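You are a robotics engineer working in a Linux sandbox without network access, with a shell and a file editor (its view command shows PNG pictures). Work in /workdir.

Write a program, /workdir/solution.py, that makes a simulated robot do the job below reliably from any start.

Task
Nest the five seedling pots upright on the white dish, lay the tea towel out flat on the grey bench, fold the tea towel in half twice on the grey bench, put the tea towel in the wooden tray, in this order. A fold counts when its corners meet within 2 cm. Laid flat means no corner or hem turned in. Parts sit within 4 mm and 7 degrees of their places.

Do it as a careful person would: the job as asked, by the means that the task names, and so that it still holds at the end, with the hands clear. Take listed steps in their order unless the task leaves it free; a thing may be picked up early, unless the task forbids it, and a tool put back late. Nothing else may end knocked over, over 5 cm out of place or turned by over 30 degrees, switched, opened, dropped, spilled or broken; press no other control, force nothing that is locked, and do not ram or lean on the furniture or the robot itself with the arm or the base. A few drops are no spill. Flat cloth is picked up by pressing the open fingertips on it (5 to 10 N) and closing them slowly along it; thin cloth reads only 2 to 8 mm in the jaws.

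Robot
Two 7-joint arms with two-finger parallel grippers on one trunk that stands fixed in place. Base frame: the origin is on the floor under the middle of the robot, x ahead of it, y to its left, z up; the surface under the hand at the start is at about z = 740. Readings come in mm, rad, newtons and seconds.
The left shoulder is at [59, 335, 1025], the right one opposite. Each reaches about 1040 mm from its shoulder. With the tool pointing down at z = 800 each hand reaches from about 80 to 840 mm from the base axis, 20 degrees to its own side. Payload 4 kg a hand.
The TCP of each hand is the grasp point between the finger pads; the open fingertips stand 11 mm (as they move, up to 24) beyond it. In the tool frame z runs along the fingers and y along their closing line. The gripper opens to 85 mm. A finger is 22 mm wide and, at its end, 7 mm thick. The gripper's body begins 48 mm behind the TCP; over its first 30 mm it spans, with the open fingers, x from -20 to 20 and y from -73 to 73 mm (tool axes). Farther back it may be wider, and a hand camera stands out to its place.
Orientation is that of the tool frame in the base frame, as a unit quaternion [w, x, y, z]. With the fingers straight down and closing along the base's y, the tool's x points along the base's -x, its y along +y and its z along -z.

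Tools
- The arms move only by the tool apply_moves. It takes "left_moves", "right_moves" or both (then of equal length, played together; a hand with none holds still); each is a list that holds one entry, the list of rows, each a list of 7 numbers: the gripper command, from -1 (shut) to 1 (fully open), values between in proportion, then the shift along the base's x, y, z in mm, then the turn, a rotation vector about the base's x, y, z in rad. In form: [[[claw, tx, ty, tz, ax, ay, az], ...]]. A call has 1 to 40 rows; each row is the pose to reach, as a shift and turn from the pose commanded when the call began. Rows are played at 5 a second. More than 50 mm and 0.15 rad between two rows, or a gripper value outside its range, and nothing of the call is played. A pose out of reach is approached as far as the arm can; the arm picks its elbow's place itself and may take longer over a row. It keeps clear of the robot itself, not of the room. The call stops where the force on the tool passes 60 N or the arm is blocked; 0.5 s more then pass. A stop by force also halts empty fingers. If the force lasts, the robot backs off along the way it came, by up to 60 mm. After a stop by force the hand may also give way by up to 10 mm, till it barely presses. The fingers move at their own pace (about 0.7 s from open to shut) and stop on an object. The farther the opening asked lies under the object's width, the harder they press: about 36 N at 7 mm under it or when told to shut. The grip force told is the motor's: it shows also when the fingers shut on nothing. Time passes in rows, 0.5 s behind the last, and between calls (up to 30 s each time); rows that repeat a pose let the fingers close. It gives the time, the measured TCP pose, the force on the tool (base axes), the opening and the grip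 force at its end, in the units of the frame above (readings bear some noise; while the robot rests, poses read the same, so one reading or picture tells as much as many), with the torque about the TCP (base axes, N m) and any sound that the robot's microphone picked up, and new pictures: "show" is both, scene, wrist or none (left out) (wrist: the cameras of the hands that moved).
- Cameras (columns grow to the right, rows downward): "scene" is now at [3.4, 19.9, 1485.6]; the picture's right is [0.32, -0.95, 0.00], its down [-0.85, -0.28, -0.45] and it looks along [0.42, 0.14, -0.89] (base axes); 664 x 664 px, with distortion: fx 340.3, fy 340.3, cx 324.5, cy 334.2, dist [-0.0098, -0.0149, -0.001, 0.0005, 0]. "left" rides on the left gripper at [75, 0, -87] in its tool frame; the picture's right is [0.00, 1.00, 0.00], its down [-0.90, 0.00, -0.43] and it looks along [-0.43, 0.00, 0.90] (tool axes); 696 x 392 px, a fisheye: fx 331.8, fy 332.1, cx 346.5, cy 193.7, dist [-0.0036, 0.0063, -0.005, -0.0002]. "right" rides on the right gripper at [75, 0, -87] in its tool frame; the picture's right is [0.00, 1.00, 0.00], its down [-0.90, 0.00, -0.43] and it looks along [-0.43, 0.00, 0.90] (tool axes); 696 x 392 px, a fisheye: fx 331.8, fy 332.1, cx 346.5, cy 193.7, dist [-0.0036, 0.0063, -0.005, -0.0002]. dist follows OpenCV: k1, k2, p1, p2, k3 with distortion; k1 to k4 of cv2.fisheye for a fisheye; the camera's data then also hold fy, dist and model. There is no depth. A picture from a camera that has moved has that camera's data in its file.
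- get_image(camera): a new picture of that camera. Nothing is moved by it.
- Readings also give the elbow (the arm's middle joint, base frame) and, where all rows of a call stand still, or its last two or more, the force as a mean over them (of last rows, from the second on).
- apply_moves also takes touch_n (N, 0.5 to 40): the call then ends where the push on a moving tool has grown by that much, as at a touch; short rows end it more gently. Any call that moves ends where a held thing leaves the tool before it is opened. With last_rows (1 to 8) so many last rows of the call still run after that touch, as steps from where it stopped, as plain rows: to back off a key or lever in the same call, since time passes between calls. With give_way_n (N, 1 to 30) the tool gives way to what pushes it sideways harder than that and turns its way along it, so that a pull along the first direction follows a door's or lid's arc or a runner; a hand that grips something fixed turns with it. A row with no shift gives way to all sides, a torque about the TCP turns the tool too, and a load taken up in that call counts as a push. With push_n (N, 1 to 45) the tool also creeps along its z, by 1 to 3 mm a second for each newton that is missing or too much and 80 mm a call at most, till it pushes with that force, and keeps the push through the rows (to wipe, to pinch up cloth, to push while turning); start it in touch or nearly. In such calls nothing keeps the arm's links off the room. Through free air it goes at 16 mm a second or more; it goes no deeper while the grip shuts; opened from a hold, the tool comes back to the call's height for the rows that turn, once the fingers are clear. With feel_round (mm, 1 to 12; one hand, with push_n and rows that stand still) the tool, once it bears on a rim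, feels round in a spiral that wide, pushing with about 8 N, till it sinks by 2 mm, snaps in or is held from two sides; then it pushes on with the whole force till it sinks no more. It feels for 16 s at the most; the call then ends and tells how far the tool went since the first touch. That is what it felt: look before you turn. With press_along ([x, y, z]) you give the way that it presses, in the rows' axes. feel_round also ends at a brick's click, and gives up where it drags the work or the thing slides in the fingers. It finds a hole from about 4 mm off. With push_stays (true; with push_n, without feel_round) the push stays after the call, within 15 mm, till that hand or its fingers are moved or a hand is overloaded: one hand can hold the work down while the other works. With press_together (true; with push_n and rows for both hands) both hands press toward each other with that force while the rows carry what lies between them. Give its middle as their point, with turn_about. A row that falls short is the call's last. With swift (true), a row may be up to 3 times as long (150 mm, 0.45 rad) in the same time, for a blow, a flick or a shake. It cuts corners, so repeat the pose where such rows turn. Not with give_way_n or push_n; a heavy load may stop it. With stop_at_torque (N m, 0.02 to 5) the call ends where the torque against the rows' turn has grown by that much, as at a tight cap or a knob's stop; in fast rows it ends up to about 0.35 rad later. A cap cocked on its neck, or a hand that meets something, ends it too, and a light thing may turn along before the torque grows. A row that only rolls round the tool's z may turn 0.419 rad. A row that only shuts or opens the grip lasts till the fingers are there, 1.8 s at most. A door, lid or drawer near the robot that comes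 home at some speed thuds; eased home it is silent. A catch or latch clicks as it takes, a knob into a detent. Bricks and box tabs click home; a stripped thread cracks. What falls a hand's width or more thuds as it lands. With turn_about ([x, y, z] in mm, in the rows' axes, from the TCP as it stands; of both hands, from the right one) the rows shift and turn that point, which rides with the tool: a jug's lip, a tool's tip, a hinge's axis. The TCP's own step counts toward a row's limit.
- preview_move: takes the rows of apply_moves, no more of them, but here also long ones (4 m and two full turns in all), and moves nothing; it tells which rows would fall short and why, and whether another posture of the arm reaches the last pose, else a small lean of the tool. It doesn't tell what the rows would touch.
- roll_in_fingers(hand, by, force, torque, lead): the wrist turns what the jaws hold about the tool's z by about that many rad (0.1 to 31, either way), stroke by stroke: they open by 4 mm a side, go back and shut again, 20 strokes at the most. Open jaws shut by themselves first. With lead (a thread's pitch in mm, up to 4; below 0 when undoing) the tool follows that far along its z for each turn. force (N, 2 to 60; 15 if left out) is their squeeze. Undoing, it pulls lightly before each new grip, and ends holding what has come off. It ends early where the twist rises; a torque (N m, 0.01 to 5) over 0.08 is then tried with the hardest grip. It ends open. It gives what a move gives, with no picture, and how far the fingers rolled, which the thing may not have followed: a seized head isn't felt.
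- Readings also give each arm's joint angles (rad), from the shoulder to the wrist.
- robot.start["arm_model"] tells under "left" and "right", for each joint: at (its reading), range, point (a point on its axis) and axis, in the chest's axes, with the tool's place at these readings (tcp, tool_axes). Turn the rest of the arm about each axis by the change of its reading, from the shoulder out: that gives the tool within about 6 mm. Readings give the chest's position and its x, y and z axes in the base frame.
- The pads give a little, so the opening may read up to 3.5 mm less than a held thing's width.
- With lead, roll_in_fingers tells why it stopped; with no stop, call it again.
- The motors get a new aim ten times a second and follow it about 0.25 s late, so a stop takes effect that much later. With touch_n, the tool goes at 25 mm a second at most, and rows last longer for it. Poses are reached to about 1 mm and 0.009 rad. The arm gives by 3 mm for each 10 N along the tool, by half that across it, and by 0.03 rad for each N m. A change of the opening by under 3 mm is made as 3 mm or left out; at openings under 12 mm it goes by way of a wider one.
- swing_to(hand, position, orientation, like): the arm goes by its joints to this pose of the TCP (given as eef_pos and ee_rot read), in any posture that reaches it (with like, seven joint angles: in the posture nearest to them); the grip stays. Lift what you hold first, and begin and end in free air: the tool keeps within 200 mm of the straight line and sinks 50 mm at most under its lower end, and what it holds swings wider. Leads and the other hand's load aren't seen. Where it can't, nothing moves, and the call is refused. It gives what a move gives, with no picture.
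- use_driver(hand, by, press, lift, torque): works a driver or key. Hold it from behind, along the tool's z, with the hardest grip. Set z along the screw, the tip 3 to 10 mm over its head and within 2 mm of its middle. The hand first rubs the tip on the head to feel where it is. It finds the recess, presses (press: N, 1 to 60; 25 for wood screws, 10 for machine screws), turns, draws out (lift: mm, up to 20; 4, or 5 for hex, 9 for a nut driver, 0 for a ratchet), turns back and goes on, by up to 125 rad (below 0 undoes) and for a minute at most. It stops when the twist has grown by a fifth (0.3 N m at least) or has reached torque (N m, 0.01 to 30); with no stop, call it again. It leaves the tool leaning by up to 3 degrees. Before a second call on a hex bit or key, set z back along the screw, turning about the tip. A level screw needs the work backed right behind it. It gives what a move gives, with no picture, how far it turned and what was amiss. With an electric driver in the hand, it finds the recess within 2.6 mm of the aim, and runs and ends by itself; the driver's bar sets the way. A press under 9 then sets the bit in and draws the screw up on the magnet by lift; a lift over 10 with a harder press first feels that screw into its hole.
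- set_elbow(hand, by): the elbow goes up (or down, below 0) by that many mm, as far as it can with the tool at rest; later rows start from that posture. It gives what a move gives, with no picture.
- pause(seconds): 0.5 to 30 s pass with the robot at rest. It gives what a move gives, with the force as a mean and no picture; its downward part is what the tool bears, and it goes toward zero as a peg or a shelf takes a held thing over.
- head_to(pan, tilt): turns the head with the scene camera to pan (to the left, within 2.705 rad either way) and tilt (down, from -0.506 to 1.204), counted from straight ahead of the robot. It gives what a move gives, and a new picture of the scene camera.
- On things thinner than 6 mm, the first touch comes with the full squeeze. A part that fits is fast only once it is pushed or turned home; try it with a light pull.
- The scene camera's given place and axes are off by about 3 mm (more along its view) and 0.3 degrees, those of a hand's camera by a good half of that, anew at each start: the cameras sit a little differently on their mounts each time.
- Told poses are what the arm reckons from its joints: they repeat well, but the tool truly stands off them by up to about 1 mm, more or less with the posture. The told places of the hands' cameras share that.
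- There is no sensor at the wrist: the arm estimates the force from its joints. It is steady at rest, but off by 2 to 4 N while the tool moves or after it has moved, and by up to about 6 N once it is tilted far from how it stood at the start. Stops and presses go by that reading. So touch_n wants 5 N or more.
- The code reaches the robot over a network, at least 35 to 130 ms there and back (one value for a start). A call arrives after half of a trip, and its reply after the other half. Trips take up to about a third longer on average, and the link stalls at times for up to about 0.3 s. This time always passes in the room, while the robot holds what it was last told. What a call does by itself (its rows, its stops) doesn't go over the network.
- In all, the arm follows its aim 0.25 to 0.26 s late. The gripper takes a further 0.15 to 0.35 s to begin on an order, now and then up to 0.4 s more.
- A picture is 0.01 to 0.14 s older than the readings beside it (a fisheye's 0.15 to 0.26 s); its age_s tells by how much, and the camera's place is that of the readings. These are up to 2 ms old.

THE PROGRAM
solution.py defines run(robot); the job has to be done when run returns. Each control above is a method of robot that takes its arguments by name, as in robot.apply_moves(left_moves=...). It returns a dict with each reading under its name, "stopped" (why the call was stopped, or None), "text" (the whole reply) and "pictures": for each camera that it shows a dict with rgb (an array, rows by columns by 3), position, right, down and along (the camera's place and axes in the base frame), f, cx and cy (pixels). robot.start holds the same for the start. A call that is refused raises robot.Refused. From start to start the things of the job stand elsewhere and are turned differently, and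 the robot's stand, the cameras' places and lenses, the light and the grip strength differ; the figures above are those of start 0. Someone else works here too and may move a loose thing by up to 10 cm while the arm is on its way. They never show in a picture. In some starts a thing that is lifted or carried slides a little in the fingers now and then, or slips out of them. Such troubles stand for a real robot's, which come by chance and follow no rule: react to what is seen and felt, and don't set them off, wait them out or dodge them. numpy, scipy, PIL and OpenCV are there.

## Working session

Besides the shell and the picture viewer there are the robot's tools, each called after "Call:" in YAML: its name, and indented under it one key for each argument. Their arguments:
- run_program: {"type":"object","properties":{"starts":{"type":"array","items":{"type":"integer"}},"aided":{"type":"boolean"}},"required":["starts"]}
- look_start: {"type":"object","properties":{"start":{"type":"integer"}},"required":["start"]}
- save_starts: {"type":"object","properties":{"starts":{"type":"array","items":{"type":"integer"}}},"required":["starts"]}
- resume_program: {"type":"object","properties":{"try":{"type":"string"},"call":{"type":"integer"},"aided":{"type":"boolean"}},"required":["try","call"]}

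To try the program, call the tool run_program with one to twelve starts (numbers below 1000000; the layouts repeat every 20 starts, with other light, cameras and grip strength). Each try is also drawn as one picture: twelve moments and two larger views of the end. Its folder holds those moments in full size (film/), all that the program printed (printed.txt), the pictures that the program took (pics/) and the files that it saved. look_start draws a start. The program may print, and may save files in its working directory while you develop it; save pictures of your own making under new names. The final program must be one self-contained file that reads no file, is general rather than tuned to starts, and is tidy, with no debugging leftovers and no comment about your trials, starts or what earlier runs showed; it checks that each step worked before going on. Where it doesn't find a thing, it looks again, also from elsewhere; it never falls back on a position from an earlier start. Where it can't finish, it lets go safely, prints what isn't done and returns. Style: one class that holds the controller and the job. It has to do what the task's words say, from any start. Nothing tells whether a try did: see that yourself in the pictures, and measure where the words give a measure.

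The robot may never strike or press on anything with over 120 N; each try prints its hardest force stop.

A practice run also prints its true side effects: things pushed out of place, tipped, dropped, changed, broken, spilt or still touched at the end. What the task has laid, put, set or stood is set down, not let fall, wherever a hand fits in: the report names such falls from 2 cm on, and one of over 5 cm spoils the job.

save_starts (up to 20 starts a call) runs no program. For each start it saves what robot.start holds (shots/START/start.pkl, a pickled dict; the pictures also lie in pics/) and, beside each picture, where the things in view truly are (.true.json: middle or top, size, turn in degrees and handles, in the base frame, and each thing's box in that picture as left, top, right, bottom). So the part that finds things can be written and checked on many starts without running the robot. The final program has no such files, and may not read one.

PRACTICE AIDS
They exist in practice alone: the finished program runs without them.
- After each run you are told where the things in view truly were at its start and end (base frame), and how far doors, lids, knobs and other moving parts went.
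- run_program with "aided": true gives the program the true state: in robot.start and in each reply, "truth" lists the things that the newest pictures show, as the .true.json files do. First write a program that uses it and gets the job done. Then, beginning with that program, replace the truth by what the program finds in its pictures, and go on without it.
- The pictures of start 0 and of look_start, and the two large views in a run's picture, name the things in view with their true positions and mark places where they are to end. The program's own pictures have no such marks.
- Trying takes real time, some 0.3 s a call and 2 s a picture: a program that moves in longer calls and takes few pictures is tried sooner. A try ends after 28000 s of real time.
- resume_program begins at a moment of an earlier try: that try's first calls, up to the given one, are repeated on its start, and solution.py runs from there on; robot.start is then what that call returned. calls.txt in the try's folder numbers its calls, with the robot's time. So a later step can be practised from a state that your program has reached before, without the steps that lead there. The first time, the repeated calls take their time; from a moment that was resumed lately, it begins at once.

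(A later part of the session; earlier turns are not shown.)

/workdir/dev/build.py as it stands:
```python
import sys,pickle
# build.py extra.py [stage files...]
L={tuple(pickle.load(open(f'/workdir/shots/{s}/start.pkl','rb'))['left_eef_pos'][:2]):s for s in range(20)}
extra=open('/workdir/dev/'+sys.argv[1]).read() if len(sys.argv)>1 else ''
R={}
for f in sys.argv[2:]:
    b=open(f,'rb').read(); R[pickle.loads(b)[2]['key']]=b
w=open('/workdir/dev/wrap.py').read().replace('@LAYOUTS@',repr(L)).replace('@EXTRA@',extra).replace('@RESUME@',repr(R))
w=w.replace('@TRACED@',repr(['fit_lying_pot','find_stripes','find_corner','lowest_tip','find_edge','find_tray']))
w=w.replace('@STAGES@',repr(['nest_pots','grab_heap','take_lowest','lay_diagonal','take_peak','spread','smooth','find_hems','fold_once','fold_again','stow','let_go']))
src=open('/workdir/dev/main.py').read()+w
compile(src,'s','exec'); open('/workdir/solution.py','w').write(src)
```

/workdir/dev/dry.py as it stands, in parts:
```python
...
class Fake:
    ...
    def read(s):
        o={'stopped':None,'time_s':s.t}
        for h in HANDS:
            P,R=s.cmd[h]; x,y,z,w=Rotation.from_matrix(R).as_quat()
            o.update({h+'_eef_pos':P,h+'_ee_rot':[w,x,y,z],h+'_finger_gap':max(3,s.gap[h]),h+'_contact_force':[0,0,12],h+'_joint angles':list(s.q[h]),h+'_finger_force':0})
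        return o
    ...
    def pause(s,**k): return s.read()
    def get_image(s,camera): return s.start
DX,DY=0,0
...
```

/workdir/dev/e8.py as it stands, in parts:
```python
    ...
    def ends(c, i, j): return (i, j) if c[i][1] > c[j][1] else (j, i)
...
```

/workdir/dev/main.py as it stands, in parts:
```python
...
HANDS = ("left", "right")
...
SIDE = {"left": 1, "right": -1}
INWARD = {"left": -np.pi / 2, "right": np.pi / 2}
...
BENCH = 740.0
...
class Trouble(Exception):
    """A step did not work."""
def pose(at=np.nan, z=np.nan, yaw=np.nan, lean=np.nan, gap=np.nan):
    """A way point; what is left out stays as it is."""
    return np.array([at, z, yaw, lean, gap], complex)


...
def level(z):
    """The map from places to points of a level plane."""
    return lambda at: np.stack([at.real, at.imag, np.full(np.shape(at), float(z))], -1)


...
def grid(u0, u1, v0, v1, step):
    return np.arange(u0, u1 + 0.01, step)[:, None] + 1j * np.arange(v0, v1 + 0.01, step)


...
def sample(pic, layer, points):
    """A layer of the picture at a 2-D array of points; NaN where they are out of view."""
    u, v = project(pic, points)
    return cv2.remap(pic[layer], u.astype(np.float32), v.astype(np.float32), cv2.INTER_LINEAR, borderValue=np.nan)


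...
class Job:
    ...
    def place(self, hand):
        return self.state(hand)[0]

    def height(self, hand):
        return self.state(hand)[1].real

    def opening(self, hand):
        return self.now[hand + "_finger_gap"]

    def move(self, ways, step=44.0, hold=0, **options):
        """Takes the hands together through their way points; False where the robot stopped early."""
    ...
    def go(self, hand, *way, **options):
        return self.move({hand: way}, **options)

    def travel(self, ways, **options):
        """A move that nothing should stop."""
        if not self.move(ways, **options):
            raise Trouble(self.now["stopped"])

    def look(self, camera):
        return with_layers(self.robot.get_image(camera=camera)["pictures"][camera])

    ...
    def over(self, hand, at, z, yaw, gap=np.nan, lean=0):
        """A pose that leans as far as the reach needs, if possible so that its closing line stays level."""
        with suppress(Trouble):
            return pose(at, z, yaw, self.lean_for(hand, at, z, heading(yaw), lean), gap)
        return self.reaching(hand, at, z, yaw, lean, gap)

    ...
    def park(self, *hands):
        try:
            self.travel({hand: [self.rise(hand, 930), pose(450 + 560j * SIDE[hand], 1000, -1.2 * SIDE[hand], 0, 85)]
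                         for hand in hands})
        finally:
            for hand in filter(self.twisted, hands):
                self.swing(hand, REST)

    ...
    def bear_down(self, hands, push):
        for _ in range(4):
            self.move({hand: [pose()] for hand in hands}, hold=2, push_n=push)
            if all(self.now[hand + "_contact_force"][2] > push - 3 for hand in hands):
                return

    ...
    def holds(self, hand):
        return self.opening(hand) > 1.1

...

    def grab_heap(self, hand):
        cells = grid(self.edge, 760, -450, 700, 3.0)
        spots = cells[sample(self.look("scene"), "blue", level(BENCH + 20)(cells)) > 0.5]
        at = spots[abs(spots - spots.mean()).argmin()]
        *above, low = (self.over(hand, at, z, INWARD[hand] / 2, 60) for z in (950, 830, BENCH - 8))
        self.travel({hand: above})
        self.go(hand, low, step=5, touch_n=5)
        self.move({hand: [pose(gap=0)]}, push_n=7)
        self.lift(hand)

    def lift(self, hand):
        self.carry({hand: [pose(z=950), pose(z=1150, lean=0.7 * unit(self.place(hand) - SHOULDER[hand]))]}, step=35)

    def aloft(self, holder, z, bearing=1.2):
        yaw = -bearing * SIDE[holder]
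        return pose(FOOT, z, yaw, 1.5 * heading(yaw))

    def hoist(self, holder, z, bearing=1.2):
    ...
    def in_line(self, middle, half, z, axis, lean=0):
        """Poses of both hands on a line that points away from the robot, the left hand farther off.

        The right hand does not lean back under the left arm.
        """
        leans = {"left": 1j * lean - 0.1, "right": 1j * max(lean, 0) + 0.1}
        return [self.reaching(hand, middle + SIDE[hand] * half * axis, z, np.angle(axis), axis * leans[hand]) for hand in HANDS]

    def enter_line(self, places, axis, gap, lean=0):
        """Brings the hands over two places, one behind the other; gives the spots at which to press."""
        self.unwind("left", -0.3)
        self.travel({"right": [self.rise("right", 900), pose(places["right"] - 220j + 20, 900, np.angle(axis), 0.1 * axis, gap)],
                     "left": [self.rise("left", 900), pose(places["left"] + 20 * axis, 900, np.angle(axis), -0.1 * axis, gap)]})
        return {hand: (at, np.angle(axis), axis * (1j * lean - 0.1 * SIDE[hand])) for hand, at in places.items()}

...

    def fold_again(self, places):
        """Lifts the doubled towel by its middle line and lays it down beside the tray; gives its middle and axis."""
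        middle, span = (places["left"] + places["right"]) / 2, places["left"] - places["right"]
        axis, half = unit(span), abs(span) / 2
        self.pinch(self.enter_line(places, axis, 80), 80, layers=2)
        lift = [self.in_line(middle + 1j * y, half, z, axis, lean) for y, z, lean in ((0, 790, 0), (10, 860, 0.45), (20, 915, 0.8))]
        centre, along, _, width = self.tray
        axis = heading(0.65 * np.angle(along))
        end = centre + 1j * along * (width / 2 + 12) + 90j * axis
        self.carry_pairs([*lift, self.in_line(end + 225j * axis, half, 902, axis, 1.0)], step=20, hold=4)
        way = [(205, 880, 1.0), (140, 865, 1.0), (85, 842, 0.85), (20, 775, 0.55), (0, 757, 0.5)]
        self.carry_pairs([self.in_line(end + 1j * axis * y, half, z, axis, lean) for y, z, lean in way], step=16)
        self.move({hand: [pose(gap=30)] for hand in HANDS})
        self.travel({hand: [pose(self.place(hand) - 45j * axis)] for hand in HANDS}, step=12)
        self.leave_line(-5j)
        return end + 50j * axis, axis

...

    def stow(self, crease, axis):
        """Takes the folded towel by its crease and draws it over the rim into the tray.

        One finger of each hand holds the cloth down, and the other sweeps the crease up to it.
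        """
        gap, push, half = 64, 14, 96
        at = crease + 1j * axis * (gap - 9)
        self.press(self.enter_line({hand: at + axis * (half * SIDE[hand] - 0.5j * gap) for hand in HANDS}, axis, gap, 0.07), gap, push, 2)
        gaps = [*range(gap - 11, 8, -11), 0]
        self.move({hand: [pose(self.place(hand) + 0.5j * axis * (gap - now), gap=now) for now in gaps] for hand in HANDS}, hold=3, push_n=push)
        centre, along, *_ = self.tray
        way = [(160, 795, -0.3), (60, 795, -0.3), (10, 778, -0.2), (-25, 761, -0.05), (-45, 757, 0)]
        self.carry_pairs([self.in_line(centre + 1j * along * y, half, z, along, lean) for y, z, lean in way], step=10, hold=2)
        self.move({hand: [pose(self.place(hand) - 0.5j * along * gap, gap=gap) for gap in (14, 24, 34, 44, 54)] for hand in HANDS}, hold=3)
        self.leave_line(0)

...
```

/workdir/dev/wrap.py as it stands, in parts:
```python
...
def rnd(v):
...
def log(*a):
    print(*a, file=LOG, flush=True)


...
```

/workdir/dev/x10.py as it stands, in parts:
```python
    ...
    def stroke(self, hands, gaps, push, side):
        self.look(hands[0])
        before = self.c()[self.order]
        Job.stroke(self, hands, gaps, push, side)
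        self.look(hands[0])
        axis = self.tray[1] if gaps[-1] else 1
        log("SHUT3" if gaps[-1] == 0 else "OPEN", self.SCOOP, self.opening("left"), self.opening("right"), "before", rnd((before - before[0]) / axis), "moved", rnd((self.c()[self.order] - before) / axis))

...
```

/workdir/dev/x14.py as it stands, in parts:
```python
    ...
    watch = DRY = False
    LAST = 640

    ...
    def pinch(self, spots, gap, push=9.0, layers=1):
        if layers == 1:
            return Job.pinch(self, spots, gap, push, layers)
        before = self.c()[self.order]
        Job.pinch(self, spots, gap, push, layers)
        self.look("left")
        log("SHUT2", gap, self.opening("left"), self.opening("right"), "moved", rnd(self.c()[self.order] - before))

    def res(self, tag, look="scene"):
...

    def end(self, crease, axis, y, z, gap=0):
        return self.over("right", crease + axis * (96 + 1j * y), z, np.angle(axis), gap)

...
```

View /tmp/a.png

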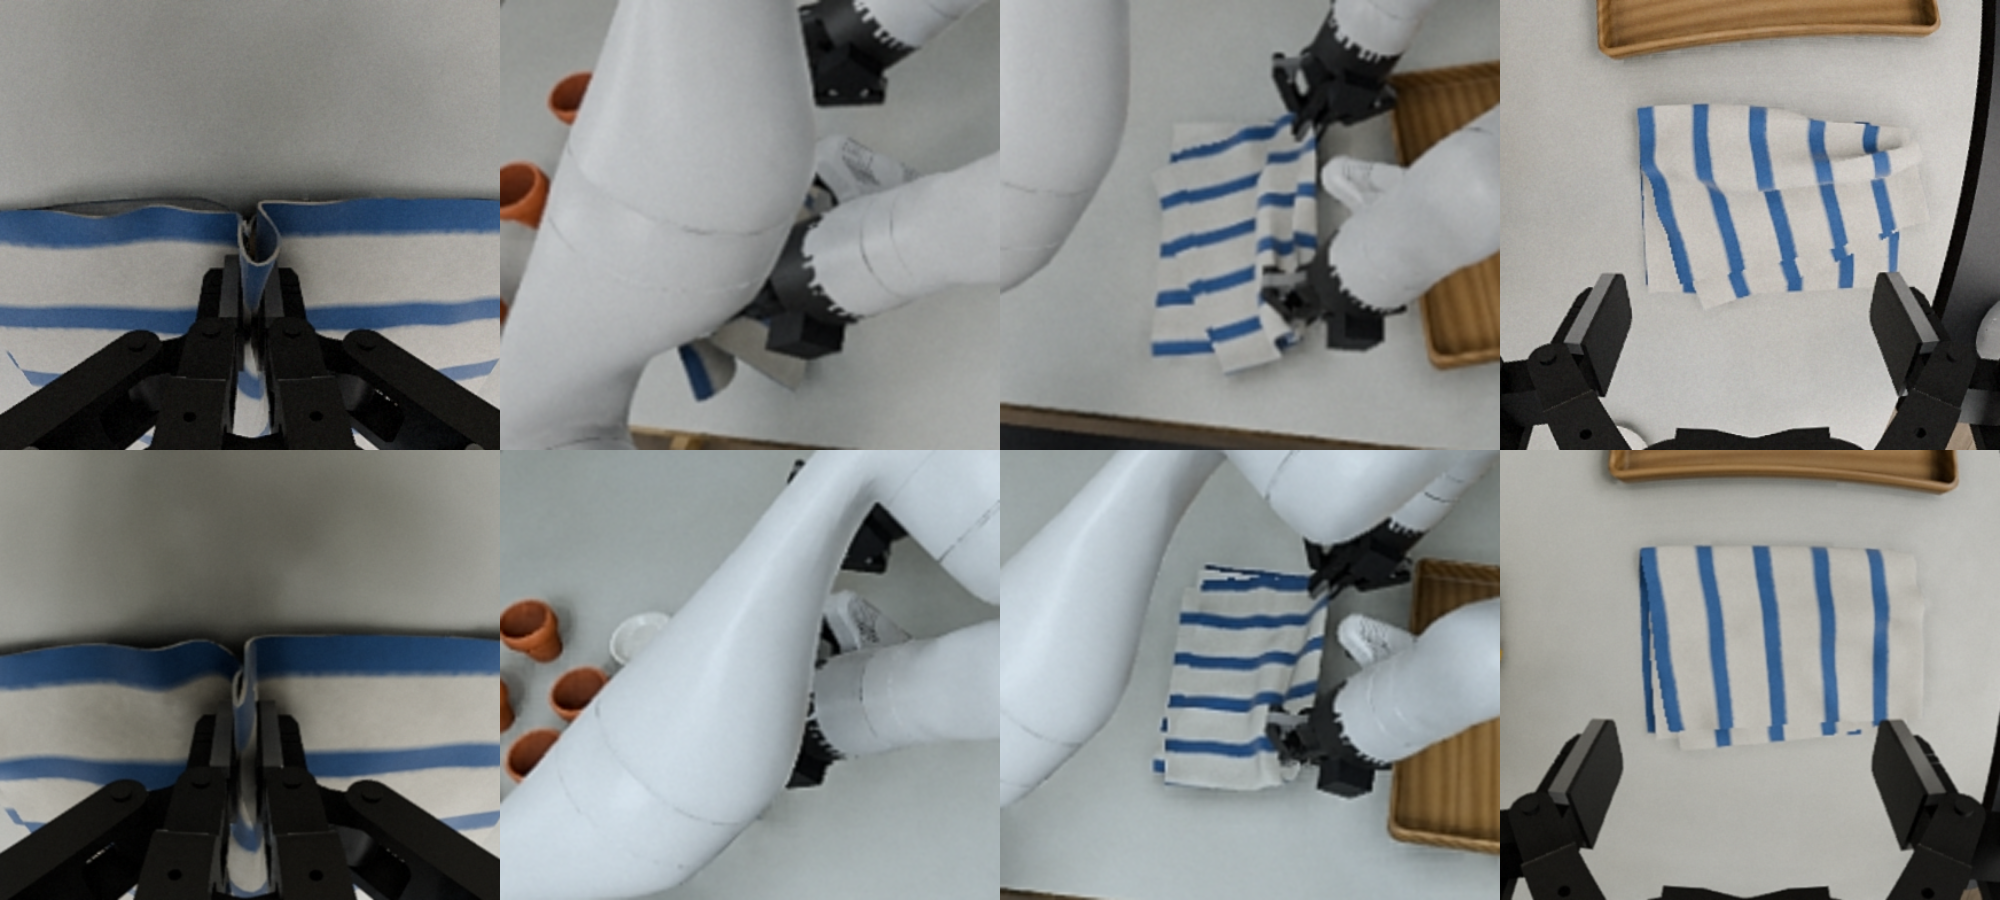

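```bash
cd /workdir; for i in 5 6 7 8 9 10 11 12; do echo "x$i: $(grep -E '^    def ' dev/x$i.py | sed -E 's/    def ([a-z_0-9]*).*/\1/' | tr '\n' ' ')"; done; for i in 3 4 5 6 7 8; do echo "v$i: $(grep -A1 -E '^    def (fold|stow)' dev/main_v$i.py | grep '"""' | cut -c9-150)"; done; ls -d runs/0* | sed 's/_start.*//' | uniq -c | tr '\n' ' '
```

```text
x5: corners carry_pairs let_go fold_again stow 
x6: corners outline nest_pots spread settle let_go view_edges view_top fold_again stow 
x7: c nest_pots check carry_pairs shake_out settle let_go fold_once survey_half shut survey_quarter 
x8: c nest_pots check carry_pairs let_go fold_once survey_half shut_slowly survey_quarter 
x9: c nest_pots check carry_pairs let_go fold_once survey_half pinch_ridge shut_slowly survey_quarter 
x10: c nest_pots check carry_pairs let_go fold_and_stow fold_once survey_half pinch stroke survey_quarter 
x11: c nest_pots stow check carry_pairs let_go fold_and_stow fold_once survey_half pinch survey_quarter 
x12:  flip swing work 
v3: """Lifts the towel by the middles of its long edges and lays it down doubled, the crease toward the robot."""
v4: """Lifts the towel by the middles of its long edges and lays it down doubled, the crease toward the robot."""
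v5: """Lifts the towel by the middles of its long edges and lays it down doubled, the crease toward the robot."""
v6: """Lifts the towel by the middles of its long edges and lays it down doubled; gives the crease's middle."""
"""Lifts the doubled towel by its middle line and lays it down to the right; gives its middle."""
"""Takes the folded towel up by its crease and lays it in the tray.
v7: """Lifts the towel by the middles of its long edges and lays it down doubled; gives the crease's middle."""
"""Lifts the doubled towel by its middle line and lays it down to the right; gives its middle."""
"""Takes the folded towel up by its crease and lays it in the tray.
v8: """Lifts the towel by the middles of its long edges and lays it down doubled; gives the crease's middle."""
"""Lifts the doubled towel by its middle line and lays it down to the right; gives its middle."""
"""Takes the folded towel up by its crease and lays it in the tray.
      1 runs/002       1 runs/003       1 runs/004       2 runs/005       1 runs/006       1 runs/007       1 runs/008       1 runs/009       8 runs/010       6 runs/011       6 runs/012       6 runs/013      12 runs/014       1 runs/015      12 runs/016      12 runs/017      12 runs/018      12 runs/019      12 runs/020      12 runs/021      12 runs/022      12 runs/023       3 runs/024      12 runs/025      12 runs/026 
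```

```bash
cd /workdir; cat dev/seq.sh; for d in runs/026_*; do echo "#### $d"; grep -B2 -E "^== let_go.*(slipped|reach|hang open|sticks)" $d/log.txt | sed -E 's/ F\[[^]]*\]//g; s/ J\[[^]]*\]//g' | cut -c1-190; done
```

```text
for d in "$@"; do echo "${d#runs/}: $(grep -E '^==' $d/log.txt | sed -E 's/== //; s/ after call.*//; s/take_lowest\((.).*/T\1/; s/lay_diagonal\(([0-9]+)[^,]*(, (.))?.*/D\1\3/; s/take_peak.*//; s/grab_heap.*/G/; s/spread.*/S/; s/smooth.*//; s/find_hems.*//; s/pinch_hem.*/H/; s/let_go.*Trouble:(.*)/[\1]/; s/let_go.*/[]/; s/fold_once.*/F1/; s/fold_again.*/F2/; s/stow.*/ST/; s/survey.*//; s/nest_pots.*/N/' | tr '\n' ' ' | tr -s ' ')"; done
#### runs/026_start120
733s/1743 take_lowest_753 | l 540.4-0.3j z1339.0 gap 2.4 gf 41 STOP stopped in row 12 (left hand): the force on the tool changed by as much as was asked; the 
734s/1745 take_lowest_756 | l 539.6+0.1j z1324.8 gap 2.4 gf 40 | r 507.7-10.7j z960.4 gap 1.9 gf 41 
== let_go <run_path>.Trouble: the towel does not hang open
#### runs/026_start121
424s/1038 stow_1025 | l 570.8-151.1j z759.8 gap 0.0 gf 30 MISS 13 | r 391.7-219.8j z765.3 gap 3.7 gf 37 
426s/1045 stow_1025 | l 588.6-193.3j z756.6 gap 0.0 gf 29 | r 407.2-257.2j z755.9 gap 3.7 gf 37 
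== let_go <run_path>.Trouble: the towel slipped out
--
602s/1518 take_lowest_753 | l 540.1-0.4j z1344.8 gap 2.7 gf 6 STOP stopped in row 13 (left hand): the force on the tool changed by as much as was asked; the 
603s/1520 take_lowest_756 | l 539.4+0.4j z1330.2 gap 2.7 gf 7 | r 544.8-57.1j z960.5 gap 2.0 gf 37 
== let_go <run_path>.Trouble: the towel does not hang open
#### runs/026_start122
545s/1278 take_lowest_753 | l 539.4-0.4j z1297.1 gap 2.5 gf 38 STOP stopped in row 12 (left hand): the force on the tool changed by as much as was asked; the 
546s/1281 take_lowest_756 | l 539.7-0.4j z1283.1 gap 2.5 gf 38 | r 526.8-36.0j z952.5 gap 2.5 gf 38 
== let_go <run_path>.Trouble: the towel does not hang open
--
760s/1805 take_lowest_753 | r 540.1+0.2j z1409.2 gap 1.5 gf 38 STOP stopped in row 10 (right hand): the force on the tool changed by as much as was asked; the
760s/1807 take_lowest_756 | r 539.8-0.8j z1394.8 gap 1.5 gf 38 | l 510.6+54.8j z953.6 gap 2.5 gf 37 
== let_go <run_path>.Trouble: the towel does not hang open
#### runs/026_start123
    s038_take_peak_814_right [[424, -26, 742], [249, 387, 805], [259, 144, 741], [272, -170, 770]] open 0.35
      find_stripes -> (363.4+150.5j, <-82.0, 0.39)
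== let_go <run_path>.Trouble: no corner of the towel sticks out
#### runs/026_start124
478s/1122 take_lowest_753 | l 539.7-0.0j z1280.1 gap 0.0 gf 22 
478s/1124 take_lowest_756 | l 539.7+0.0j z1264.8 gap 0.0 gf 22 | r 615.3-6.3j z922.9 gap 2.4 gf 27 
== let_go <run_path>.Trouble: the towel slipped out
--
913s/2063 stow_1025 | l 501.9-219.0j z769.6 gap 3.7 gf 26 MISS 10 | r 320.7-157.1j z771.6 gap 0.0 gf 22 
915s/2069 stow_1025 | l 485.5-275.3j z757.0 gap 3.7 gf 27 | r 305.7-210.1j z757.3 gap 0.0 gf 22 
== let_go <run_path>.Trouble: the towel slipped out
#### runs/026_start128
#### runs/026_start129
#### runs/026_start130
512s/1211 hand_over_766 | l 539.9+99.8j z1352.3 gap 5.2 gf 15 | r 539.9-60.5j z1419.7 gap 0.0 gf 20 
512s/1211 hand_over_766 | l 539.9+99.8j z1352.3 gap 5.2 gf 15 | r 539.9-60.5j z1419.7 gap 0.0 gf 20 
== let_go <run_path>.Trouble: the towel slipped out
--
594s/1467 hand_over_766 | l 540.3+99.4j z1381.7 gap 7.6 gf 22 | r 539.6-60.2j z1420.8 gap 0.0 gf 0 
594s/1467 hand_over_766 | l 540.3+99.4j z1381.7 gap 7.6 gf 22 | r 539.6-60.2j z1420.8 gap 0.0 gf 0 
== let_go <run_path>.Trouble: the towel slipped out
--
681s/1725 hand_over_768 | l 525.8+73.9j z1385.4 gap 84.8 gf 0 MISS 16 
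682s/1730 hand_over_769 | l 553.0+225.6j z1374.1 gap 84.8 gf 0 MISS 31 
== let_go <run_path>.Trouble: a pose is out of reach
#### runs/026_start132
589s/1343 take_lowest_753 | l 540.4-0.1j z1559.2 gap 2.3 gf 31 
590s/1344 take_lowest_756 | l 539.9+0.3j z1545.4 gap 2.3 gf 30 | r 587.4+51.3j z948.7 gap 0.0 gf 25 
== let_go <run_path>.Trouble: the towel slipped out
#### runs/026_start133
73s/197 take_lowest_753 | l 540.5+0.3j z1199.7 gap 4.8 gf 42 STOP stopped in row 8 (left hand): the force on the tool changed by as much as was asked; the c
74s/202 take_lowest_756 | l 539.2+0.2j z1184.2 gap 4.8 gf 42 | r 537.9-45.9j z970.7 gap 0.8 gf 40 
== let_go <run_path>.Trouble: the towel slipped out
--
806s/2002 lay_diagonal_799 | l 539.8+468.9j z1129.4 gap 1.6 gf 42 | r 540.0-60.0j z1130.3 gap 2.9 gf 13 
812s/2013 lay_diagonal_800 | l 278.2+468.2j z820.5 gap 1.6 gf 42 MISS 27 | r 282.0-60.3j z824.0 gap 2.9 gf 13 MISS 33 
== let_go <run_path>.Trouble: a pose is out of reach
#### runs/026_start134
#### runs/026_start137
364s/821 stow_1025 | l 501.0-179.7j z757.3 gap 0.0 gf 28 | r 308.6-173.8j z758.5 gap 0.0 gf 0 
366s/823 stow_1025 | l 500.9-186.1j z757.9 gap 0.0 gf 27 | r 308.7-180.3j z756.6 gap 0.0 gf 0 
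== let_go <run_path>.Trouble: the towel slipped out
```

```bash
cd /workdir; for r in 018 019 020 021; do f=$(ls -d runs/${r}_* | head -1)/solution.py; echo "### $r"; sed -n '/    def pinch_ridge/,/^$/p;/    def shut_slowly/,/^$/p;/    def shut(/,/^$/p' $f | cut -c1-170 | head -50; grep -hE "^(RES2|SHUT)" runs/${r}_*/log.txt | cut -c1-140; done 2>&1 | head -230
```

```text
### 018
    def shut(self, hands, push, steps=1, shift=0):
        """Closes the pressed fingers in steps, while the hands move on by a shift."""
        shares = np.arange(1, steps + 1) / steps
        self.move({hand: [pose(self.place(hand) + share * shift, gap=self.gap[hand] * (1 - share) * (share < 0.85))
                          for share in shares if share < 0.85 or share == 1] for hand in hands},
                  hold=3 * (steps > 1), push_n=push)

RES2 76.8 (-10.0-77.0j, 1.0-1.0j, 5.0-5.0j, -3.0-14.0j) static moved (5.0-5.0j, 4.0-4.0j)
RES2 26.5 (-6.0-16.0j, -3.0+8.0j, 5.0+6.0j, -1.0+10.0j) static moved (5.0+6.0j, 2.0+6.0j)
RES2 26.4 (-11.0-21.0j, -4.0-11.0j, 0.0+3.0j, -3.0-6.0j) static moved (0.0+3.0j, 0.0+2.0j)
RES2 85.0 (-26.0-16.0j, -16.0+25.0j, 5.0-7.0j, -73.0-38.0j) static moved (5.0-7.0j, <180.0)
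RES2 64.8 (-11.0-51.0j, -8.0-14.0j, -1.0+13.0j, -4.0+11.0j) static moved (-1.0+13.0j, 0.0+14.0j)
RES2 8.54 (-1.0-3.0j, 1.0+5.0j, 0.0+3.0j, -7.0+2.0j) static moved (0.0+3.0j, 0.0+3.0j)
RES2 19.4 (-12.0-7.0j, -3.0+6.0j, 4.0+4.0j, -3.0-1.0j) static moved (4.0+4.0j, 4.0+4.0j)
RES2 35.2 (2.0+0.0j, -2.0-35.0j, 0.0-2.0j, 5.0-6.0j) static moved (6.0-7.0j, 5.0-6.0j)
### 019
    def shut(self, hands, push, steps=1, shift=0):
        """Closes the pressed fingers in steps, while the hands move on by a shift."""
        shares = np.arange(1, steps + 1) / steps
        self.move({hand: [pose(self.place(hand) + share * shift, gap=self.gap[hand] * (1 - share) * (share < 0.85))
                          for share in shares if share < 0.85 or share == 1] for hand in hands},
                  hold=3 * (steps > 1), push_n=push)

    def shut(self, hands, *a, **k):
        Job.shut(self, hands, *a, **k)
        if self.watch:
            log("SHUT", self.opening("left"), self.opening("right"))
            self.look("left"), self.look("right")

SHUT 3.2 2.9
SHUT 3.2 2.0
RES2 40 1.1 spread 222.3 (0.0+0.0j, -192.0+112.0j, -86.0-34.0j, -12.0+6.0j) z [741. 741. 741. 741.] corner 129.0+78.2j crease 5.9-89.7j <-1.
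SHUT 6.1 7.5
SHUT 2.5 4.0
SHUT 3.1 3.1
RES2 40 1.1 spread 200.2 (0.0+0.0j, -165.0+112.0j, -137.0-75.0j, <0.0) z [743. 750. 741. 741.] corner 123.0+79.5j crease 4.9-88.1j <-0.5
SHUT 3.7 4.3
SHUT 2.4 2.9
SHUT 4.3 5.2
RES2 40 0.5 spread 13.3 (0.0+0.0j, -4.0+2.0j, 3.0+3.0j, 0.0-10.0j) z [748. 743. 741. 741.] corner 126.0+84.2j crease 2.8-86.3j <-0.9
SHUT 7.6 6.0
SHUT 3.1 2.7
SHUT 6.1 4.0
RES2 46 1.1 spread 9.85 (0.0+0.0j, -6.0+7.0j, -4.0+5.0j, -2.0-2.0j) z [745. 742. 741. 741.] corner 129.0+75.8j crease 4.9-93.9j <-1.3
SHUT 4.8 4.8
SHUT 2.4 2.4
SHUT 4.1 3.2
RES2 46 0.5 spread 135.3 (0.0+0.0j, -86.0+66.0j, -77.0-69.0j, -26.0-6.0j) z [741. 741. 741. 742.] corner 121.0+86.2j crease 6.8-86.0j <0.1
SHUT 8.0 8.8
SHUT 4.8 2.7
SHUT 4.8 7.1
RES2 46 1.1 spread 46.8 (0.0+0.0j, -15.0+31.0j, -35.0+31.0j, -31.0+8.0j) z [741. 741. 741. 741.] corner 143.0+56.5j crease 6.3-93.2j <-0.5
SHUT 4.8 6.5
SHUT 2.9 3.1
SHUT 3.1 2.9
RES2 40 0.5 spread 25.2 (0.0+0.0j, -1.0+7.0j, -8.0+9.0j, -5.0-16.0j) z [742. 741. 741. 741.] corner 129.0+79.2j crease 8.7-91.2j <-0.9
SHUT 4.8 9.6
SHUT 2.3 3.6
SHUT 2.3 3.6
RES2 46 1.1 spread 198.5 (0.0+0.0j, -148.0+105.0j, -124.0-92.0j, -8.0+1.0j) z [741. 741. 741. 741.] corner 125.0+82.2j crease -0.2-88.3j <-2
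SHUT 13.7 8.8
SHUT 3.5 2.3
SHUT 4.3 4.1
RES2 46 0.5 spread 12.4 (0.0+0.0j, -4.0-2.0j, -2.0-3.0j, -3.0-12.0j) z [744. 743. 743. 741.] corner 127.0+84.2j crease 7.8-84.7j <-0.0
SHUT 10.4 8.7
### 020
    def shut_slowly(self, gap, push, side=0):
        """Closes the pressed fingers of both hands; where a side is given, the fingers on that side stay put."""
        gaps = [*np.arange(gap - 3.5, 12, -3.5), 0]
        self.move({hand: [pose(self.place(hand) + side * (gap - now) / 2, gap=now) for now in gaps] for hand in HANDS},
                  hold=3, push_n=push)

    def shut_slowly(self, gap, push, side=0):
        self.look("left")
        before = self.c()[self.order]
        Job.shut_slowly(self, gap, push, side)
        self.look("left"), self.look("right")
        log("SHUT", gap, push, self.opening("left"), self.opening("right"), "moved", rnd((self.c()[self.order] - before).imag))

SHUT 44 12 3.2 3.5 moved (-20.0, -19.0, 5.00, 20.0)
RES2 44 1.0 spread 209.7 (0.0+0.0j, -100.0+8.0j, -193.0-82.0j, -14.0-12.0j) z [758. 754. 741. 758.] corner 117.0+80.2j crease 1.0-84.7j <-0.
SHUT 64 8 7.5 7.2 moved (6.00, 5.00, 3.00, 5.00)
SHUT 44 7 5.5 4.1 moved (-17.0, -8.00, 12.0, 15.0)
RES2 44 1.0 spread 175.3 (0.0+0.0j, -157.0+78.0j, -83.0+0.0j, -7.0-8.0j) z [742. 741. 741. 741.] corner 129.0+84.1j crease 2.9-85.7j <-0.4
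SHUT 64 8 9.3 3.5 moved (1.00, 6.00, -3.00, -1.00)
SHUT 36 7 2.4 2.1 moved (-16.0, -5.00, 9.00, 19.0)
RES2 36 1.0 spread 199.4 (0.0+0.0j, -194.0+46.0j, -156.0-71.0j, -5.0-1.0j) z [743. 741. 741. 741.] corner 118.0+84.0j crease 3.7-87.6j <0.7
SHUT 64 8 11.9 4.5 moved (-3.00, -3.00, 1.00, 5.00)
SHUT 44 7 4.0 4.0 moved (-19.0, -9.00, 9.00, 18.0)
RES2 44 1.0 spread 107.2 (0.0+0.0j, -86.0+64.0j, -77.0-41.0j, -9.0-1.0j) z [741. 741. 741. 741.] corner 124.0+86.2j crease 2.9-88.3j <0.7
SHUT 64 8 4.4 3.6 moved (-2.00, 1.00, -1.00, -2.00)
SHUT 36 7 2.0 2.0 moved (-19.0, -12.0, 18.0, 18.0)
RES2 36 1.0 spread 177.9 (0.0+0.0j, -142.0+98.0j, -129.0-64.0j, 3.0-5.0j) z [742. 744. 741. 741.] corner 124.0+85.8j crease 6.0-87.9j <-0.9
SHUT 64 8 12.8 3.6 moved (4.00, -2.00, -1.00, 7.00)
SHUT 44 7 2.1 4.8 moved (-21.0, -10.0, 10.0, 24.0)
RES2 44 1.0 spread 138.0 (0.0+0.0j, -127.0+54.0j, -80.0-22.0j, -11.0+2.0j) z [741. 741. 741. 742.] corner 128.0+82.8j crease 7.9-90.4j <-0.7
SHUT 64 8 6.5 6.1 moved (11.0, 7.00, 16.0, 19.0)
### 021
    def shut_slowly(self, gap, push, side):
        """Closes the pressed fingers of both hands, while the fingers on one side stay put."""
        gaps = [*np.arange(gap - 3.5, 12, -3.5), 0]
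        self.move({hand: [pose(self.place(hand) + side * (gap - now) / 2, gap=now) for now in gaps] for hand in HANDS},
                  hold=3, push_n=push)

    def pinch_ridge(self, spots):
        """The right hand raises both layers at the crease, so that the left one finds a ridge in both."""
        self.pinch({"right": spots["right"]}, 44, layers=2)
        self.carry({"right": [pose(z=BENCH + 5 + self.RIDGE)]}, step=10)
        self.pinch({"left": spots["left"]}, 44, layers=2)

    def pinch_ridge(self, spots):
        self.look("left")
        before = self.c()[self.order]
        self.pinch({"right": spots["right"]}, 44, layers=2)
        self.carry({"right": [pose(z=BENCH + 5 + self.RIDGE)]}, step=10)
        at, yaw, lean = spots["left"]
        self.travel({"left": [self.over("left", at, 790, yaw, 44, lean)]}, hold=1)
        self.look("left")
        log("SHUT0", self.RIDGE, self.opening("right"), "moved", rnd(self.c()[self.order] - before))
        self.press({"left": spots["left"]}, 44, 9.0, 2)
        self.look("left")
        self.move({"left": [pose(gap=0)]}, push_n=9.0)
        self.look("left")
        log("SHUT1", self.RIDGE, self.opening("left"), "moved", rnd(self.c()[self.order] - before))

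    def shut_slowly(self, gap, push, side):
        self.look("left")
        before = self.c()[self.order]
        Job.shut_slowly(self, gap, push, side)
        self.look("left"), self.look("right")
        log("SHUT", gap, push, self.opening("left"), self.opening("right"), "moved", rnd((self.c()[self.order] - before).imag))

SHUT0 35 3.6 moved (-15.0-3.0j, -14.0-2.0j, -14.0+2.0j, -16.0+2.0j)
SHUT1 35 2.4 moved (-6.0-20.0j, -11.0-8.0j, -12.0+8.0j, -8.0+18.0j)
RES2 35 1.0 spread 139.4 (0.0+0.0j, -112.0+83.0j, -60.0-32.0j, -11.0+0.0j) z [741. 741. 741. 741.] corner 118.0+86.0j crease 4.8-85.3j <1.4
SHUT 64 8 3.6 4.3 moved (-5.00, 0.00, -1.00, -1.00)
SHUT0 35 3.2 moved (-22.0-3.0j, -22.0-3.0j, -22.0+5.0j, -22.0+5.0j)
SHUT1 35 2.8 moved (-12.0-19.0j, -12.0-20.0j, -12.0+18.0j, -9.0+24.0j)
RES2 35 1.0 spread 129.8 (0.0+0.0j, -91.0+68.0j, -110.0-53.0j, 12.0-11.0j) z [745. 743. 741. 741.] corner 112.0+84.2j crease 0.6-87.6j <0.1
SHUT 64 8 6.0 7.6 moved (-2.00, 4.00, 1.00, -7.00)
SHUT0 35 2.0 moved (-17.0-2.0j, -16.0-2.0j, -16.0+0.0j, -18.0+1.0j)
SHUT1 35 6.0 moved (-6.0-19.0j, -5.0-18.0j, -8.0+16.0j, -10.0+17.0j)
RES2 35 1.0 spread 15.1 (0.0+0.0j, -6.0+6.0j, -3.0+4.0j, -4.0-9.0j) z [749. 748. 742. 741.] corner 128.0+81.0j crease -1.3-86.4j <-1.6
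SHUT 64 8 7.6 4.4 moved (-3.00, 21.0, 21.0, 22.0)
SHUT0 35 6.0 moved (-14.0-3.0j, -13.0-4.0j, -18.0-1.0j, -20.0+0.0j)
SHUT1 35 3.2 moved (-1.0-22.0j, -1.0-22.0j, -5.0+16.0j, -8.0+16.0j)
RES2 35 1.0 spread 36.2 (0.0+0.0j, -3.0-2.0j, 0.0+8.0j, -15.0-25.0j) z [762. 746. 743. 741.] corner 123.0+81.0j crease 4.9-89.1j <-1.1
SHUT 64 8 9.7 7.1 moved (3.00, 3.00, 2.00, 2.00)
SHUT0 15 2.4 moved (-16.0-2.0j, -16.0-2.0j, -17.0-1.0j, -17.0-1.0j)
SHUT1 15 6.5 moved (-4.0-20.0j, -5.0-20.0j, -6.0+16.0j, -7.0+16.0j)
RES2 15 1.0 spread 13.0 (0.0+0.0j, -8.0+7.0j, -4.0+4.0j, -8.0-6.0j) z [747. 743. 742. 741.] corner 124.0+81.5j crease -2.7-87.0j <-0.6
SHUT 64 8 5.9 4.1 moved (3.00, 11.0, 10.0, 10.0)
SHUT0 35 2.0 moved (-22.0-2.0j, -21.0-3.0j, -19.0+1.0j, -20.0+1.0j)
SHUT1 35 6.0 moved (-11.0-20.0j, -12.0-19.0j, -12.0+17.0j, -12.0+18.0j)
RES2 35 1.0 spread 31.6 (0.0+0.0j, -30.0-10.0j, -12.0+3.0j, -7.0-9.0j) z [744. 745. 743. 741.] corner 123.0+83.2j crease -4.5-87.6j <-0.9
SHUT 64 8 5.2 6.0 moved (-1.00, 5.00, 5.00, 5.00)
```

```bash
cd /workdir; python - <<'E'
import glob,re
for d in sorted(glob.glob('runs/02[3-6]_*')):
    L=open(d+'/log.txt').read().splitlines()
    out=[];prev='heap'
    for i,l in enumerate(L):
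        if 'grab_heap' in l and 'scene' in l:
            m=re.search(r'open ([\d.]+)',l); out.append('\n    %s o%s'%(prev,m.group(1) if m else '?')); prev='loose'
        if re.match(r'\d+s/\d+ lift_',l) and 'grab_heap' in L[i-1]:
            m=re.search(r'gap ([\d.]+) gf (\d+)',l); out.append('G%s/%s'%m.groups())
        m=re.match(r'== (hand_over|lay_diagonal)\((?:[a-z]+, )?([\d.]+)',l)
        if m: out.append(m.group(1)[0]+m.group(2)[:3])
        if l.startswith('== fold_once'): out.append('F1'); prev='half'
        if l.startswith('RES2'): prev='quart'
        if l.startswith('== let_go'): out.append('['+l.split('Trouble:')[-1][-18:]+']')
    print(d[5:],' '.join(out))
E
```

```text
023_start80 
    heap o0.2 G5.2/20 l548 l564 F1 [ done] 
    quart o0.25 G2.4/12 l574 l572 F1 [ done]
023_start81 
    heap o0.2 G6.4/21 l555 l574 [w the measured one] 
    loose o0.81 G1.9/10 l586 l536 F1 [ towel slipped out]
023_start82 
    heap o0.2 G7.3/13 l559 l564 F1 [ done] 
    quart o0.26 G3.5/22 l577 l556 [owel does not show]
023_start83 
    heap o0.2 G6.5/11 l539 l576 F1 [ done] 
    quart o0.27 G4.5/22 l564 l577 F1 [ done]
023_start84 
    heap o0.2 G5.5/17 l523 l548 [ce is out of reach] 
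    loose o0.15 G5.5/18 l547 l594 F1 [ done]
023_start88 
    heap o0.2 G6.4/14 l559 [owel does not show] 
    loose o0.16 G12.0/22 l570 l564 F1 [ bad second fold] 
    quart o0.26 G2.4/10 l564 l573 [ does not lie flat]
023_start89 
    heap o0.2 G5.2/21 l571 [owel does not show] 
    loose o0.15 G5.2/31 l477 [owel does not show] 
    loose o0.15 G7.6/25 l557 l534 [ce is out of reach]
023_start90 
    heap o0.2 G5.4/14 l569 l574 F1 [ done] 
    quart o0.25 G2.7/4 [ towel slipped out] 
    loose o0.15 G10.5/20 l558 l549 [ does not lie flat]
023_start92 
    heap o0.2 G6.7/12 l583 [se is out of reach] 
    loose o0.2 G7.7/13 [se is out of reach] 
    loose o0.26 G4.0/20 l593 [se is out of reach] 
    loose o0.21 G3.5/20 l554 [se is out of reach]
023_start93 
    heap o0.2 G6.1/21 l555 [se is out of reach] 
    loose o0.18 G6.5/21 l578 [se is out of reach] 
    loose o0.19 G3.0/28 l552 [se is out of reach] 
    loose o0.2 G4.2/5 l569 [se is out of reach]
023_start94 
    heap o0.2 G5.3/10 l557 l587 [ hem does not show] 
    loose o0.32 G5.3/6 l554 l563 F1 [ done]
023_start97 
    heap o0.2 G5.0/24 l555 l550 F1 [ done] 
    quart o0.27 G4.0/4 l570 l511 F1 [ done]
024_start0 
024_start1 
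024_start2 
025_start100 
    heap o0.2 G6.8/15 l575 l572 F1 [ done] 
    quart o0.25 G2.5/6 l573 l568 F1 [ done]
025_start101 
    heap o0.2 G5.1/40 l572 l574 F1 [ done] 
    quart o0.26 G2.7/40 l563 l570 [ does not lie flat]
025_start102 
    heap o0.2 G6.8/28 l575 l566 F1 [ done] 
    quart o0.27 G3.2/10 l551 l569 F1 [ done]
025_start103 
    heap o0.2 G6.0/21 l559 l564 F1 [ done] 
    quart o0.26 G3.6/34 l370 l570 [ does not lie flat]
025_start104 
    heap o0.2 G4.9/40 l552 l561 F1 [ done] 
    quart o0.25 G3.1/40 l552 l548 F1 [ done]
025_start108 
    heap o0.2 G5.2/24 l539 l563 [owel does not show] 
    loose o0.17 G7.9/20 l563 l526 [ does not lie flat] 
    loose o0.82 G2.3/3 l547 l569 [ does not lie flat]
025_start109 
    heap o0.2 G6.1/9 l561 l576 F1 [ done] 
    quart o0.25 G3.2/27 l353 [w the measured one]
025_start110 
    heap o0.2 G5.3/28 l563 l565 [ does not lie flat] 
    loose o1.0 G1.9/39 l572 l488 [owel does not show] 
    loose o0.17 G4.8/39 l560 [owel does not show] 
    loose o0.17 G5.5/24 l556 l542 [ does not lie flat]
025_start112 
    heap o0.2 G6.0/27 l574 l565 F1 [ bad second fold] 
    quart o0.29 G3.6/14 l309 [se is out of reach] 
    loose o0.26 G0.0/31 [ towel slipped out] 
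    loose o0.26 G0.0/31 [ towel slipped out]
025_start113 
    heap o0.2 G6.2/7 l573 l567 F1 [ done] 
    quart o0.23 G2.0/24 l569 l569 [ does not lie flat]
025_start114 
    heap o0.2 G5.9/13 l599 l567 [ does not lie flat] 
    loose o1.0 G2.0/10 l561 l504 [owel does not show] 
    loose o0.17 G7.6/25 l546 [owel does not show] 
    loose o0.15 G7.9/19 [ towel slipped out]
025_start117 
    heap o0.2 G6.8/16 l553 l566 F1 [ done] 
    quart o0.25 G3.3/5 l577 l571 [ towel slipped out]
026_start120 
    heap o0.2 G5.6/28 l570 l586 [ does not lie flat] 
    loose o1.0 G1.9/41 l568 l591 F1 [ bad second fold] 
    quart o0.24 G2.9/11 [does not hang open]
026_start121 
    heap o0.2 G5.4/27 l563 l561 F1 [ towel slipped out] 
    quart o0.2 G4.8/37 [does not hang open] 
    loose o0.2 G3.7/37 l580 l566 l566 l555 [ does not lie flat]
026_start122 
    heap o0.2 G6.0/26 l551 l574 F1 [ bad second fold] 
    quart o0.27 G6.8/13 [does not hang open] 
    loose o0.13 G4.5/12 l565 [does not hang open]
026_start123 
    heap o0.2 G5.2/15 l609 l593 l565 l600 [e towel sticks out] 
    loose o0.15 G6.7/23 l571 l541 F1 [ bad first fold] 
    half o0.53 G2.3/4 l546 l581 F1 [ done]
026_start124 
    heap o0.2 G6.1/18 l550 l580 F1 [ done] 
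    quart o0.2 G3.1/6 [ towel slipped out] 
    loose o0.16 G3.7/11 l591 l561 F1 [ towel slipped out]
026_start128 
    heap o0.2 G4.8/40 l566 l520 F1 [ done] 
    quart o0.21 G2.0/40 l557 l541 l531 l535 [ does not lie flat]
026_start129 
    heap o0.2 G6.4/14 l553 l586 F1 [ done] 
    quart o0.18 G5.6/16 l567 l595 F1 [ done]
026_start130 
    heap o0.2 G7.2/17 l559 l556 F1 [ done] 
    quart o0.26 G5.5/16 [ towel slipped out] 
    loose o0.15 G8.4/24 [ towel slipped out] 
    loose o0.13 G6.5/24 [se is out of reach]
026_start132 
    heap o0.2 G6.0/14 l563 l573 F1 [ bad second fold] 
    quart o0.28 G2.1/31 l572 [ towel slipped out] 
    loose o0.17 G3.9/31 l560 l560 F1 [ bad second fold]
026_start133 
    heap o0.2 G4.8/42 [ towel slipped out] 
    loose o0.15 G5.1/42 l568 l563 F1 [ done] 
    quart o0.2 G5.1/29 l559 l565 l553 [se is out of reach]
026_start134 
    heap o0.2 G6.1/23 l546 l569 [ does not lie flat] 
    loose o1.0 G1.9/13 l551 l587 F1 [ done]
026_start137 
    heap o0.2 G5.9/16 l548 l570 F1 [ towel slipped out] 
    quart o0.27 G5.1/25 l556 l576 F1 [ bad second fold]
```

```bash
cd /workdir; cp dev/main.py dev/main_v10.py; python - <<'E'
s=open('dev/main.py').read()
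a=s.index("    def grab_heap(self, hand):"); b=s.index("    def lift(self, hand):")
s=s[:a]+'''    def grab_heap(self, hand):
        """Pinches the towel and lifts it; by one layer if possible, so that it falls open."""
        cells = grid(self.edge, 760, -450, 700, 3.0)
        spots = cells[sample(self.look("scene"), "blue", level(BENCH + 20)(cells)) > 0.5]
        if not len(spots):
            raise Trouble("the towel does not show")
        for shift, gap in ((0, 34), (25 + 25j, 30), (-25 - 25j, 34), (0, 60)):
            at = spots[abs(spots - spots.mean() - shift).argmin()]
            *above, low = (self.over(hand, at, z, INWARD[hand] / 2, gap) for z in (900, 830, BENCH - 8))
            self.travel({hand: above[self.height(hand) < 850:]})
            self.go(hand, low, step=5, touch_n=5)
            self.move({hand: [pose(gap=0)]}, push_n=7)
            if gap == 60 or self.holds(hand) and self.opening(hand) < 3.1:
                return self.lift(hand)
            self.go(hand, pose(z=self.height(hand) + 12), pose(gap=gap), pose(z=830), hold=1)

'''+s[b:]
s=s.replace('''        self.pinch(self.enter_line(places, axis, 80), 80, layers=2)
        lift = [self.in_line(middle + 1j * y, half, z, axis, lean) for y, z, lean in ((0, 790, 0), (10, 860, 0.45), (20, 915, 0.8))]
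''','''        self.pinch(self.enter_line(places, axis, 80), 80, self.PUSH, layers=2)
        for _ in range(2):
            if self.opening("left") > 7.1:
                self.move({"left": [pose(gap=80)]}, push_n=self.PUSH)
                self.bear_down(["left"], self.PUSH)
                self.move({"left": [pose(gap=0)]}, push_n=self.PUSH)
        L = self.LEAN
        lift = [self.in_line(middle + 1j * y, half, z, axis, L * lean) for y, z, lean in ((0, 790, 0), (10, 860, 0.45), (20, 915, 0.8))]
''').replace("half, 902, axis, 1.0)], step=20, hold=4)","half, 902, axis, L)], step=20, hold=4)").replace(
"way = [(205, 880, 1.0), (140, 865, 1.0), (85, 842, 0.85), (20, 775, 0.55), (0, 757, 0.5)]",
"way = [(205, 880, L), (140, 865, L), (85, 842, min(L, 0.85)), (20, 775, 0.55), (0, 757, 0.5)]")
s=s.replace("    def fold_again(self, places):","    PUSH, LEAN = 9.0, 1.0\n\n    def fold_again(self, places):")
s=s.replace('''    def stow(self, crease, axis):''','''    def stroke(self, crease, axis):
        """Holds the crease down with the right hand and strokes the top layer smooth with the left, at both ends."""
        yaw, leans = np.angle(axis), {hand: -0.45j * SIDE[hand] * axis for hand in HANDS}

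        def at(hand, x, y, z):
            return self.over(hand, crease + axis * complex(x, y), z, yaw, 0, leans[hand])

        self.travel({"right": [at("right", -88, -30, 880)], "left": [at("left", -88, 200, 880)]})
        for x in (-88, 96):
            self.travel({hand: [at(hand, x, y, z) for z in (800, BENCH + 18)] for hand, y in (("right", 20), ("left", 64))})
            self.bear_down(HANDS, 6)
            self.move({"right": [pose()]}, hold=4, push_n=20, push_stays=True)
            self.go("left", pose(self.place("left") + 75j * axis), step=10, push_n=5)
            self.travel({"left": [pose(z=800)]}, step=20)
            self.travel({"right": [pose(z=800)]}, step=20)
        self.travel({"left": [at("left", 96, 200, 930)]})
        self.park("left")

    def square_up(self, crease, axis):
        """Slides the towel across the tray, till the side of the tray lines its open edges up."""
        centre, along, *_ = self.tray
        at = crease + axis * (45 + 32j)
        way = along * 1j * (-50 - ((crease + 96 * axis - centre) / along).imag)
        self.travel({"right": [self.over("right", at, z, np.angle(1j * axis), 85) for z in (820, BENCH + 12)]})
        self.bear_down(["right"], 8)
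        self.go("right", pose(self.place("right") + way), step=6, push_n=8)
        self.travel({"right": [pose(z=800)]}, step=20)

    def stow(self, crease, axis):''')
open('dev/main.py','w').write(s)

s=open('dev/x14.py').read()
a=s.index("    def end(self"); 
s=s[:a]+'''    PUSH = property(lambda s: (9.0, 15.0)[s.index // 2 % 2])
    LEAN = property(lambda s: (1.0, 0.7)[s.index % 2])

    def carry_pairs(self, pairs, **k):
        Job.carry_pairs(self, pairs, **k)
        if k.get("hold") == 4:
            self.look("scene")
            c = self.c()[self.order]
            log("HANG lean", self.LEAN, "push", self.PUSH, self.opening("left"), self.opening("right"), rnd(c[1:] - c[0]), self.own[self.order, 2].astype(int))

    def survey_quarter(self, middle, axis, white, z):
        stage = "RES2" if z < 755 else "RES3"
        log("== survey_quarter", stage)
        out = Job.survey_quarter(self, middle, axis, white, z)
        self.axis = axis
        if self.res(stage, None) > 90 and not self.DRY:
            raise Trouble("bad second fold")
        act = self.stroke if stage == "RES2" else self.square_up
        if stage == "RES2":
            log("crease off", rnd((out[0] - middle) / axis), rnd(out[1] / axis))
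            out = middle + axis * (4 - 90j), axis
        act(*out)
        out = Job.survey_quarter(self, middle, axis, white, z)
        if self.res(stage + " " + act.__name__, None) > 45 and not self.DRY:
            raise Trouble("bad second fold")
        return out
'''
s=s.replace("LAST = 640","LAST = 660")
open('dev/x15.py','w').write(s)
E
python dev/build.py x15.py; sed -i 's/def get_image(s,camera): return s.start/def get_image(s,camera): return s.start/' dev/dry.py; python dev/dry.py x15.py 8 19 0 2 3 4 9 10 12 13 14 17 1 2>&1 | grep -v " -[0-9]" | head -120; grep -h "crease" runs/02[235]_*/log.txt | grep RES2 | sed 's/.*crease//' | tr '\n' ';'
```

```text
Traceback (most recent call last):
  File "/workdir/dev/dry.py", line 87, in <module>
    for n in sys.argv[1+bool(EXTRA):]: go(int(n))
                                       ~~^^^^^^^^
  File "/workdir/dev/dry.py", line 83, in go
    D(R).work()
    ~~~~~~~~~^^
  File "/workdir/dev/main.py", line 1121, in work
    self.handle_towel()
    ~~~~~~~~~~~~~~~~~^^
  File "/workdir/dev/main.py", line 1111, in handle_towel
    return self.fold_and_stow()
           ~~~~~~~~~~~~~~~~~~^^
  File "<string>", line 31, in fold_and_stow
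  File "/workdir/dev/main.py", line 1099, in fold_and_stow
    hems = self.flatten()
  File "/workdir/dev/dry.py", line 82, in flatten
    def flatten(s): R.stack=np.array([dish.real,dish.imag,850]); return Job.flatten(s)
                                                                        ~~~~~~~~~~~^^^
  File "/workdir/dev/main.py", line 907, in flatten
    self.take_peak("left", self.take_diagonal())
                           ~~~~~~~~~~~~~~~~~~^^
  File "/workdir/dev/main.py", line 782, in take_diagonal
    self.grab_heap(holder)
    ~~~~~~~~~~~~~~^^^^^^^^
  File "/workdir/dev/main.py", line 707, in grab_heap
    self.travel({hand: above[self.height(hand) < 850:]})
                       ~~~~~^^^^^^^^^^^^^^^^^^^^^^^^^^
TypeError: slice indices must be integers or None or have an __index__ method
 2.4-89.6j <-0.9; 4.5-88.2j <0.3; 6.9-84.4j <-0.9; 2.4-88.0j <-0.8; 5.7-81.3j <3.2; 4.6-85.3j <-1.3; 1.1-85.2j <0.6; 7.3-86.6j <-3.9; 7.2-75.5j <3.8; 3.8-86.5j <-1.1; 7.1-78.9j <-3.0; 8.2-80.8j <1.5; 5.3-90.2j <-2.9; -0.7-90.3j <-4.5; 39.7-89.8j <-0.3; 6.7-89.4j <-0.4; 5.1-93.1j <-0.1; 5.0-93.1j <1.2; 3.2-86.6j <-1.8; 3.2-89.2j <-7.2; 4.0-87.5j <0.4; 3.4-90.1j <-2.6; 6.5-89.0j <0.9; 1.9-98.8j <-1.7; 7.8-90.1j <-1.2; 2.1-85.3j <-0.6; 1.6-92.3j <-4.0; 5.3-91.6j <0.4; 4.2-78.3j <3.1; 3.6-88.1j <-0.6; 2.0-92.0j <-1.8; 5.1-95.1j <1.6; 6.0-90.7j <-1.3; 1.0-80.8j <3.0; 6.6-79.8j <-6.2; 3.2-86.2j <-0.7;
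```

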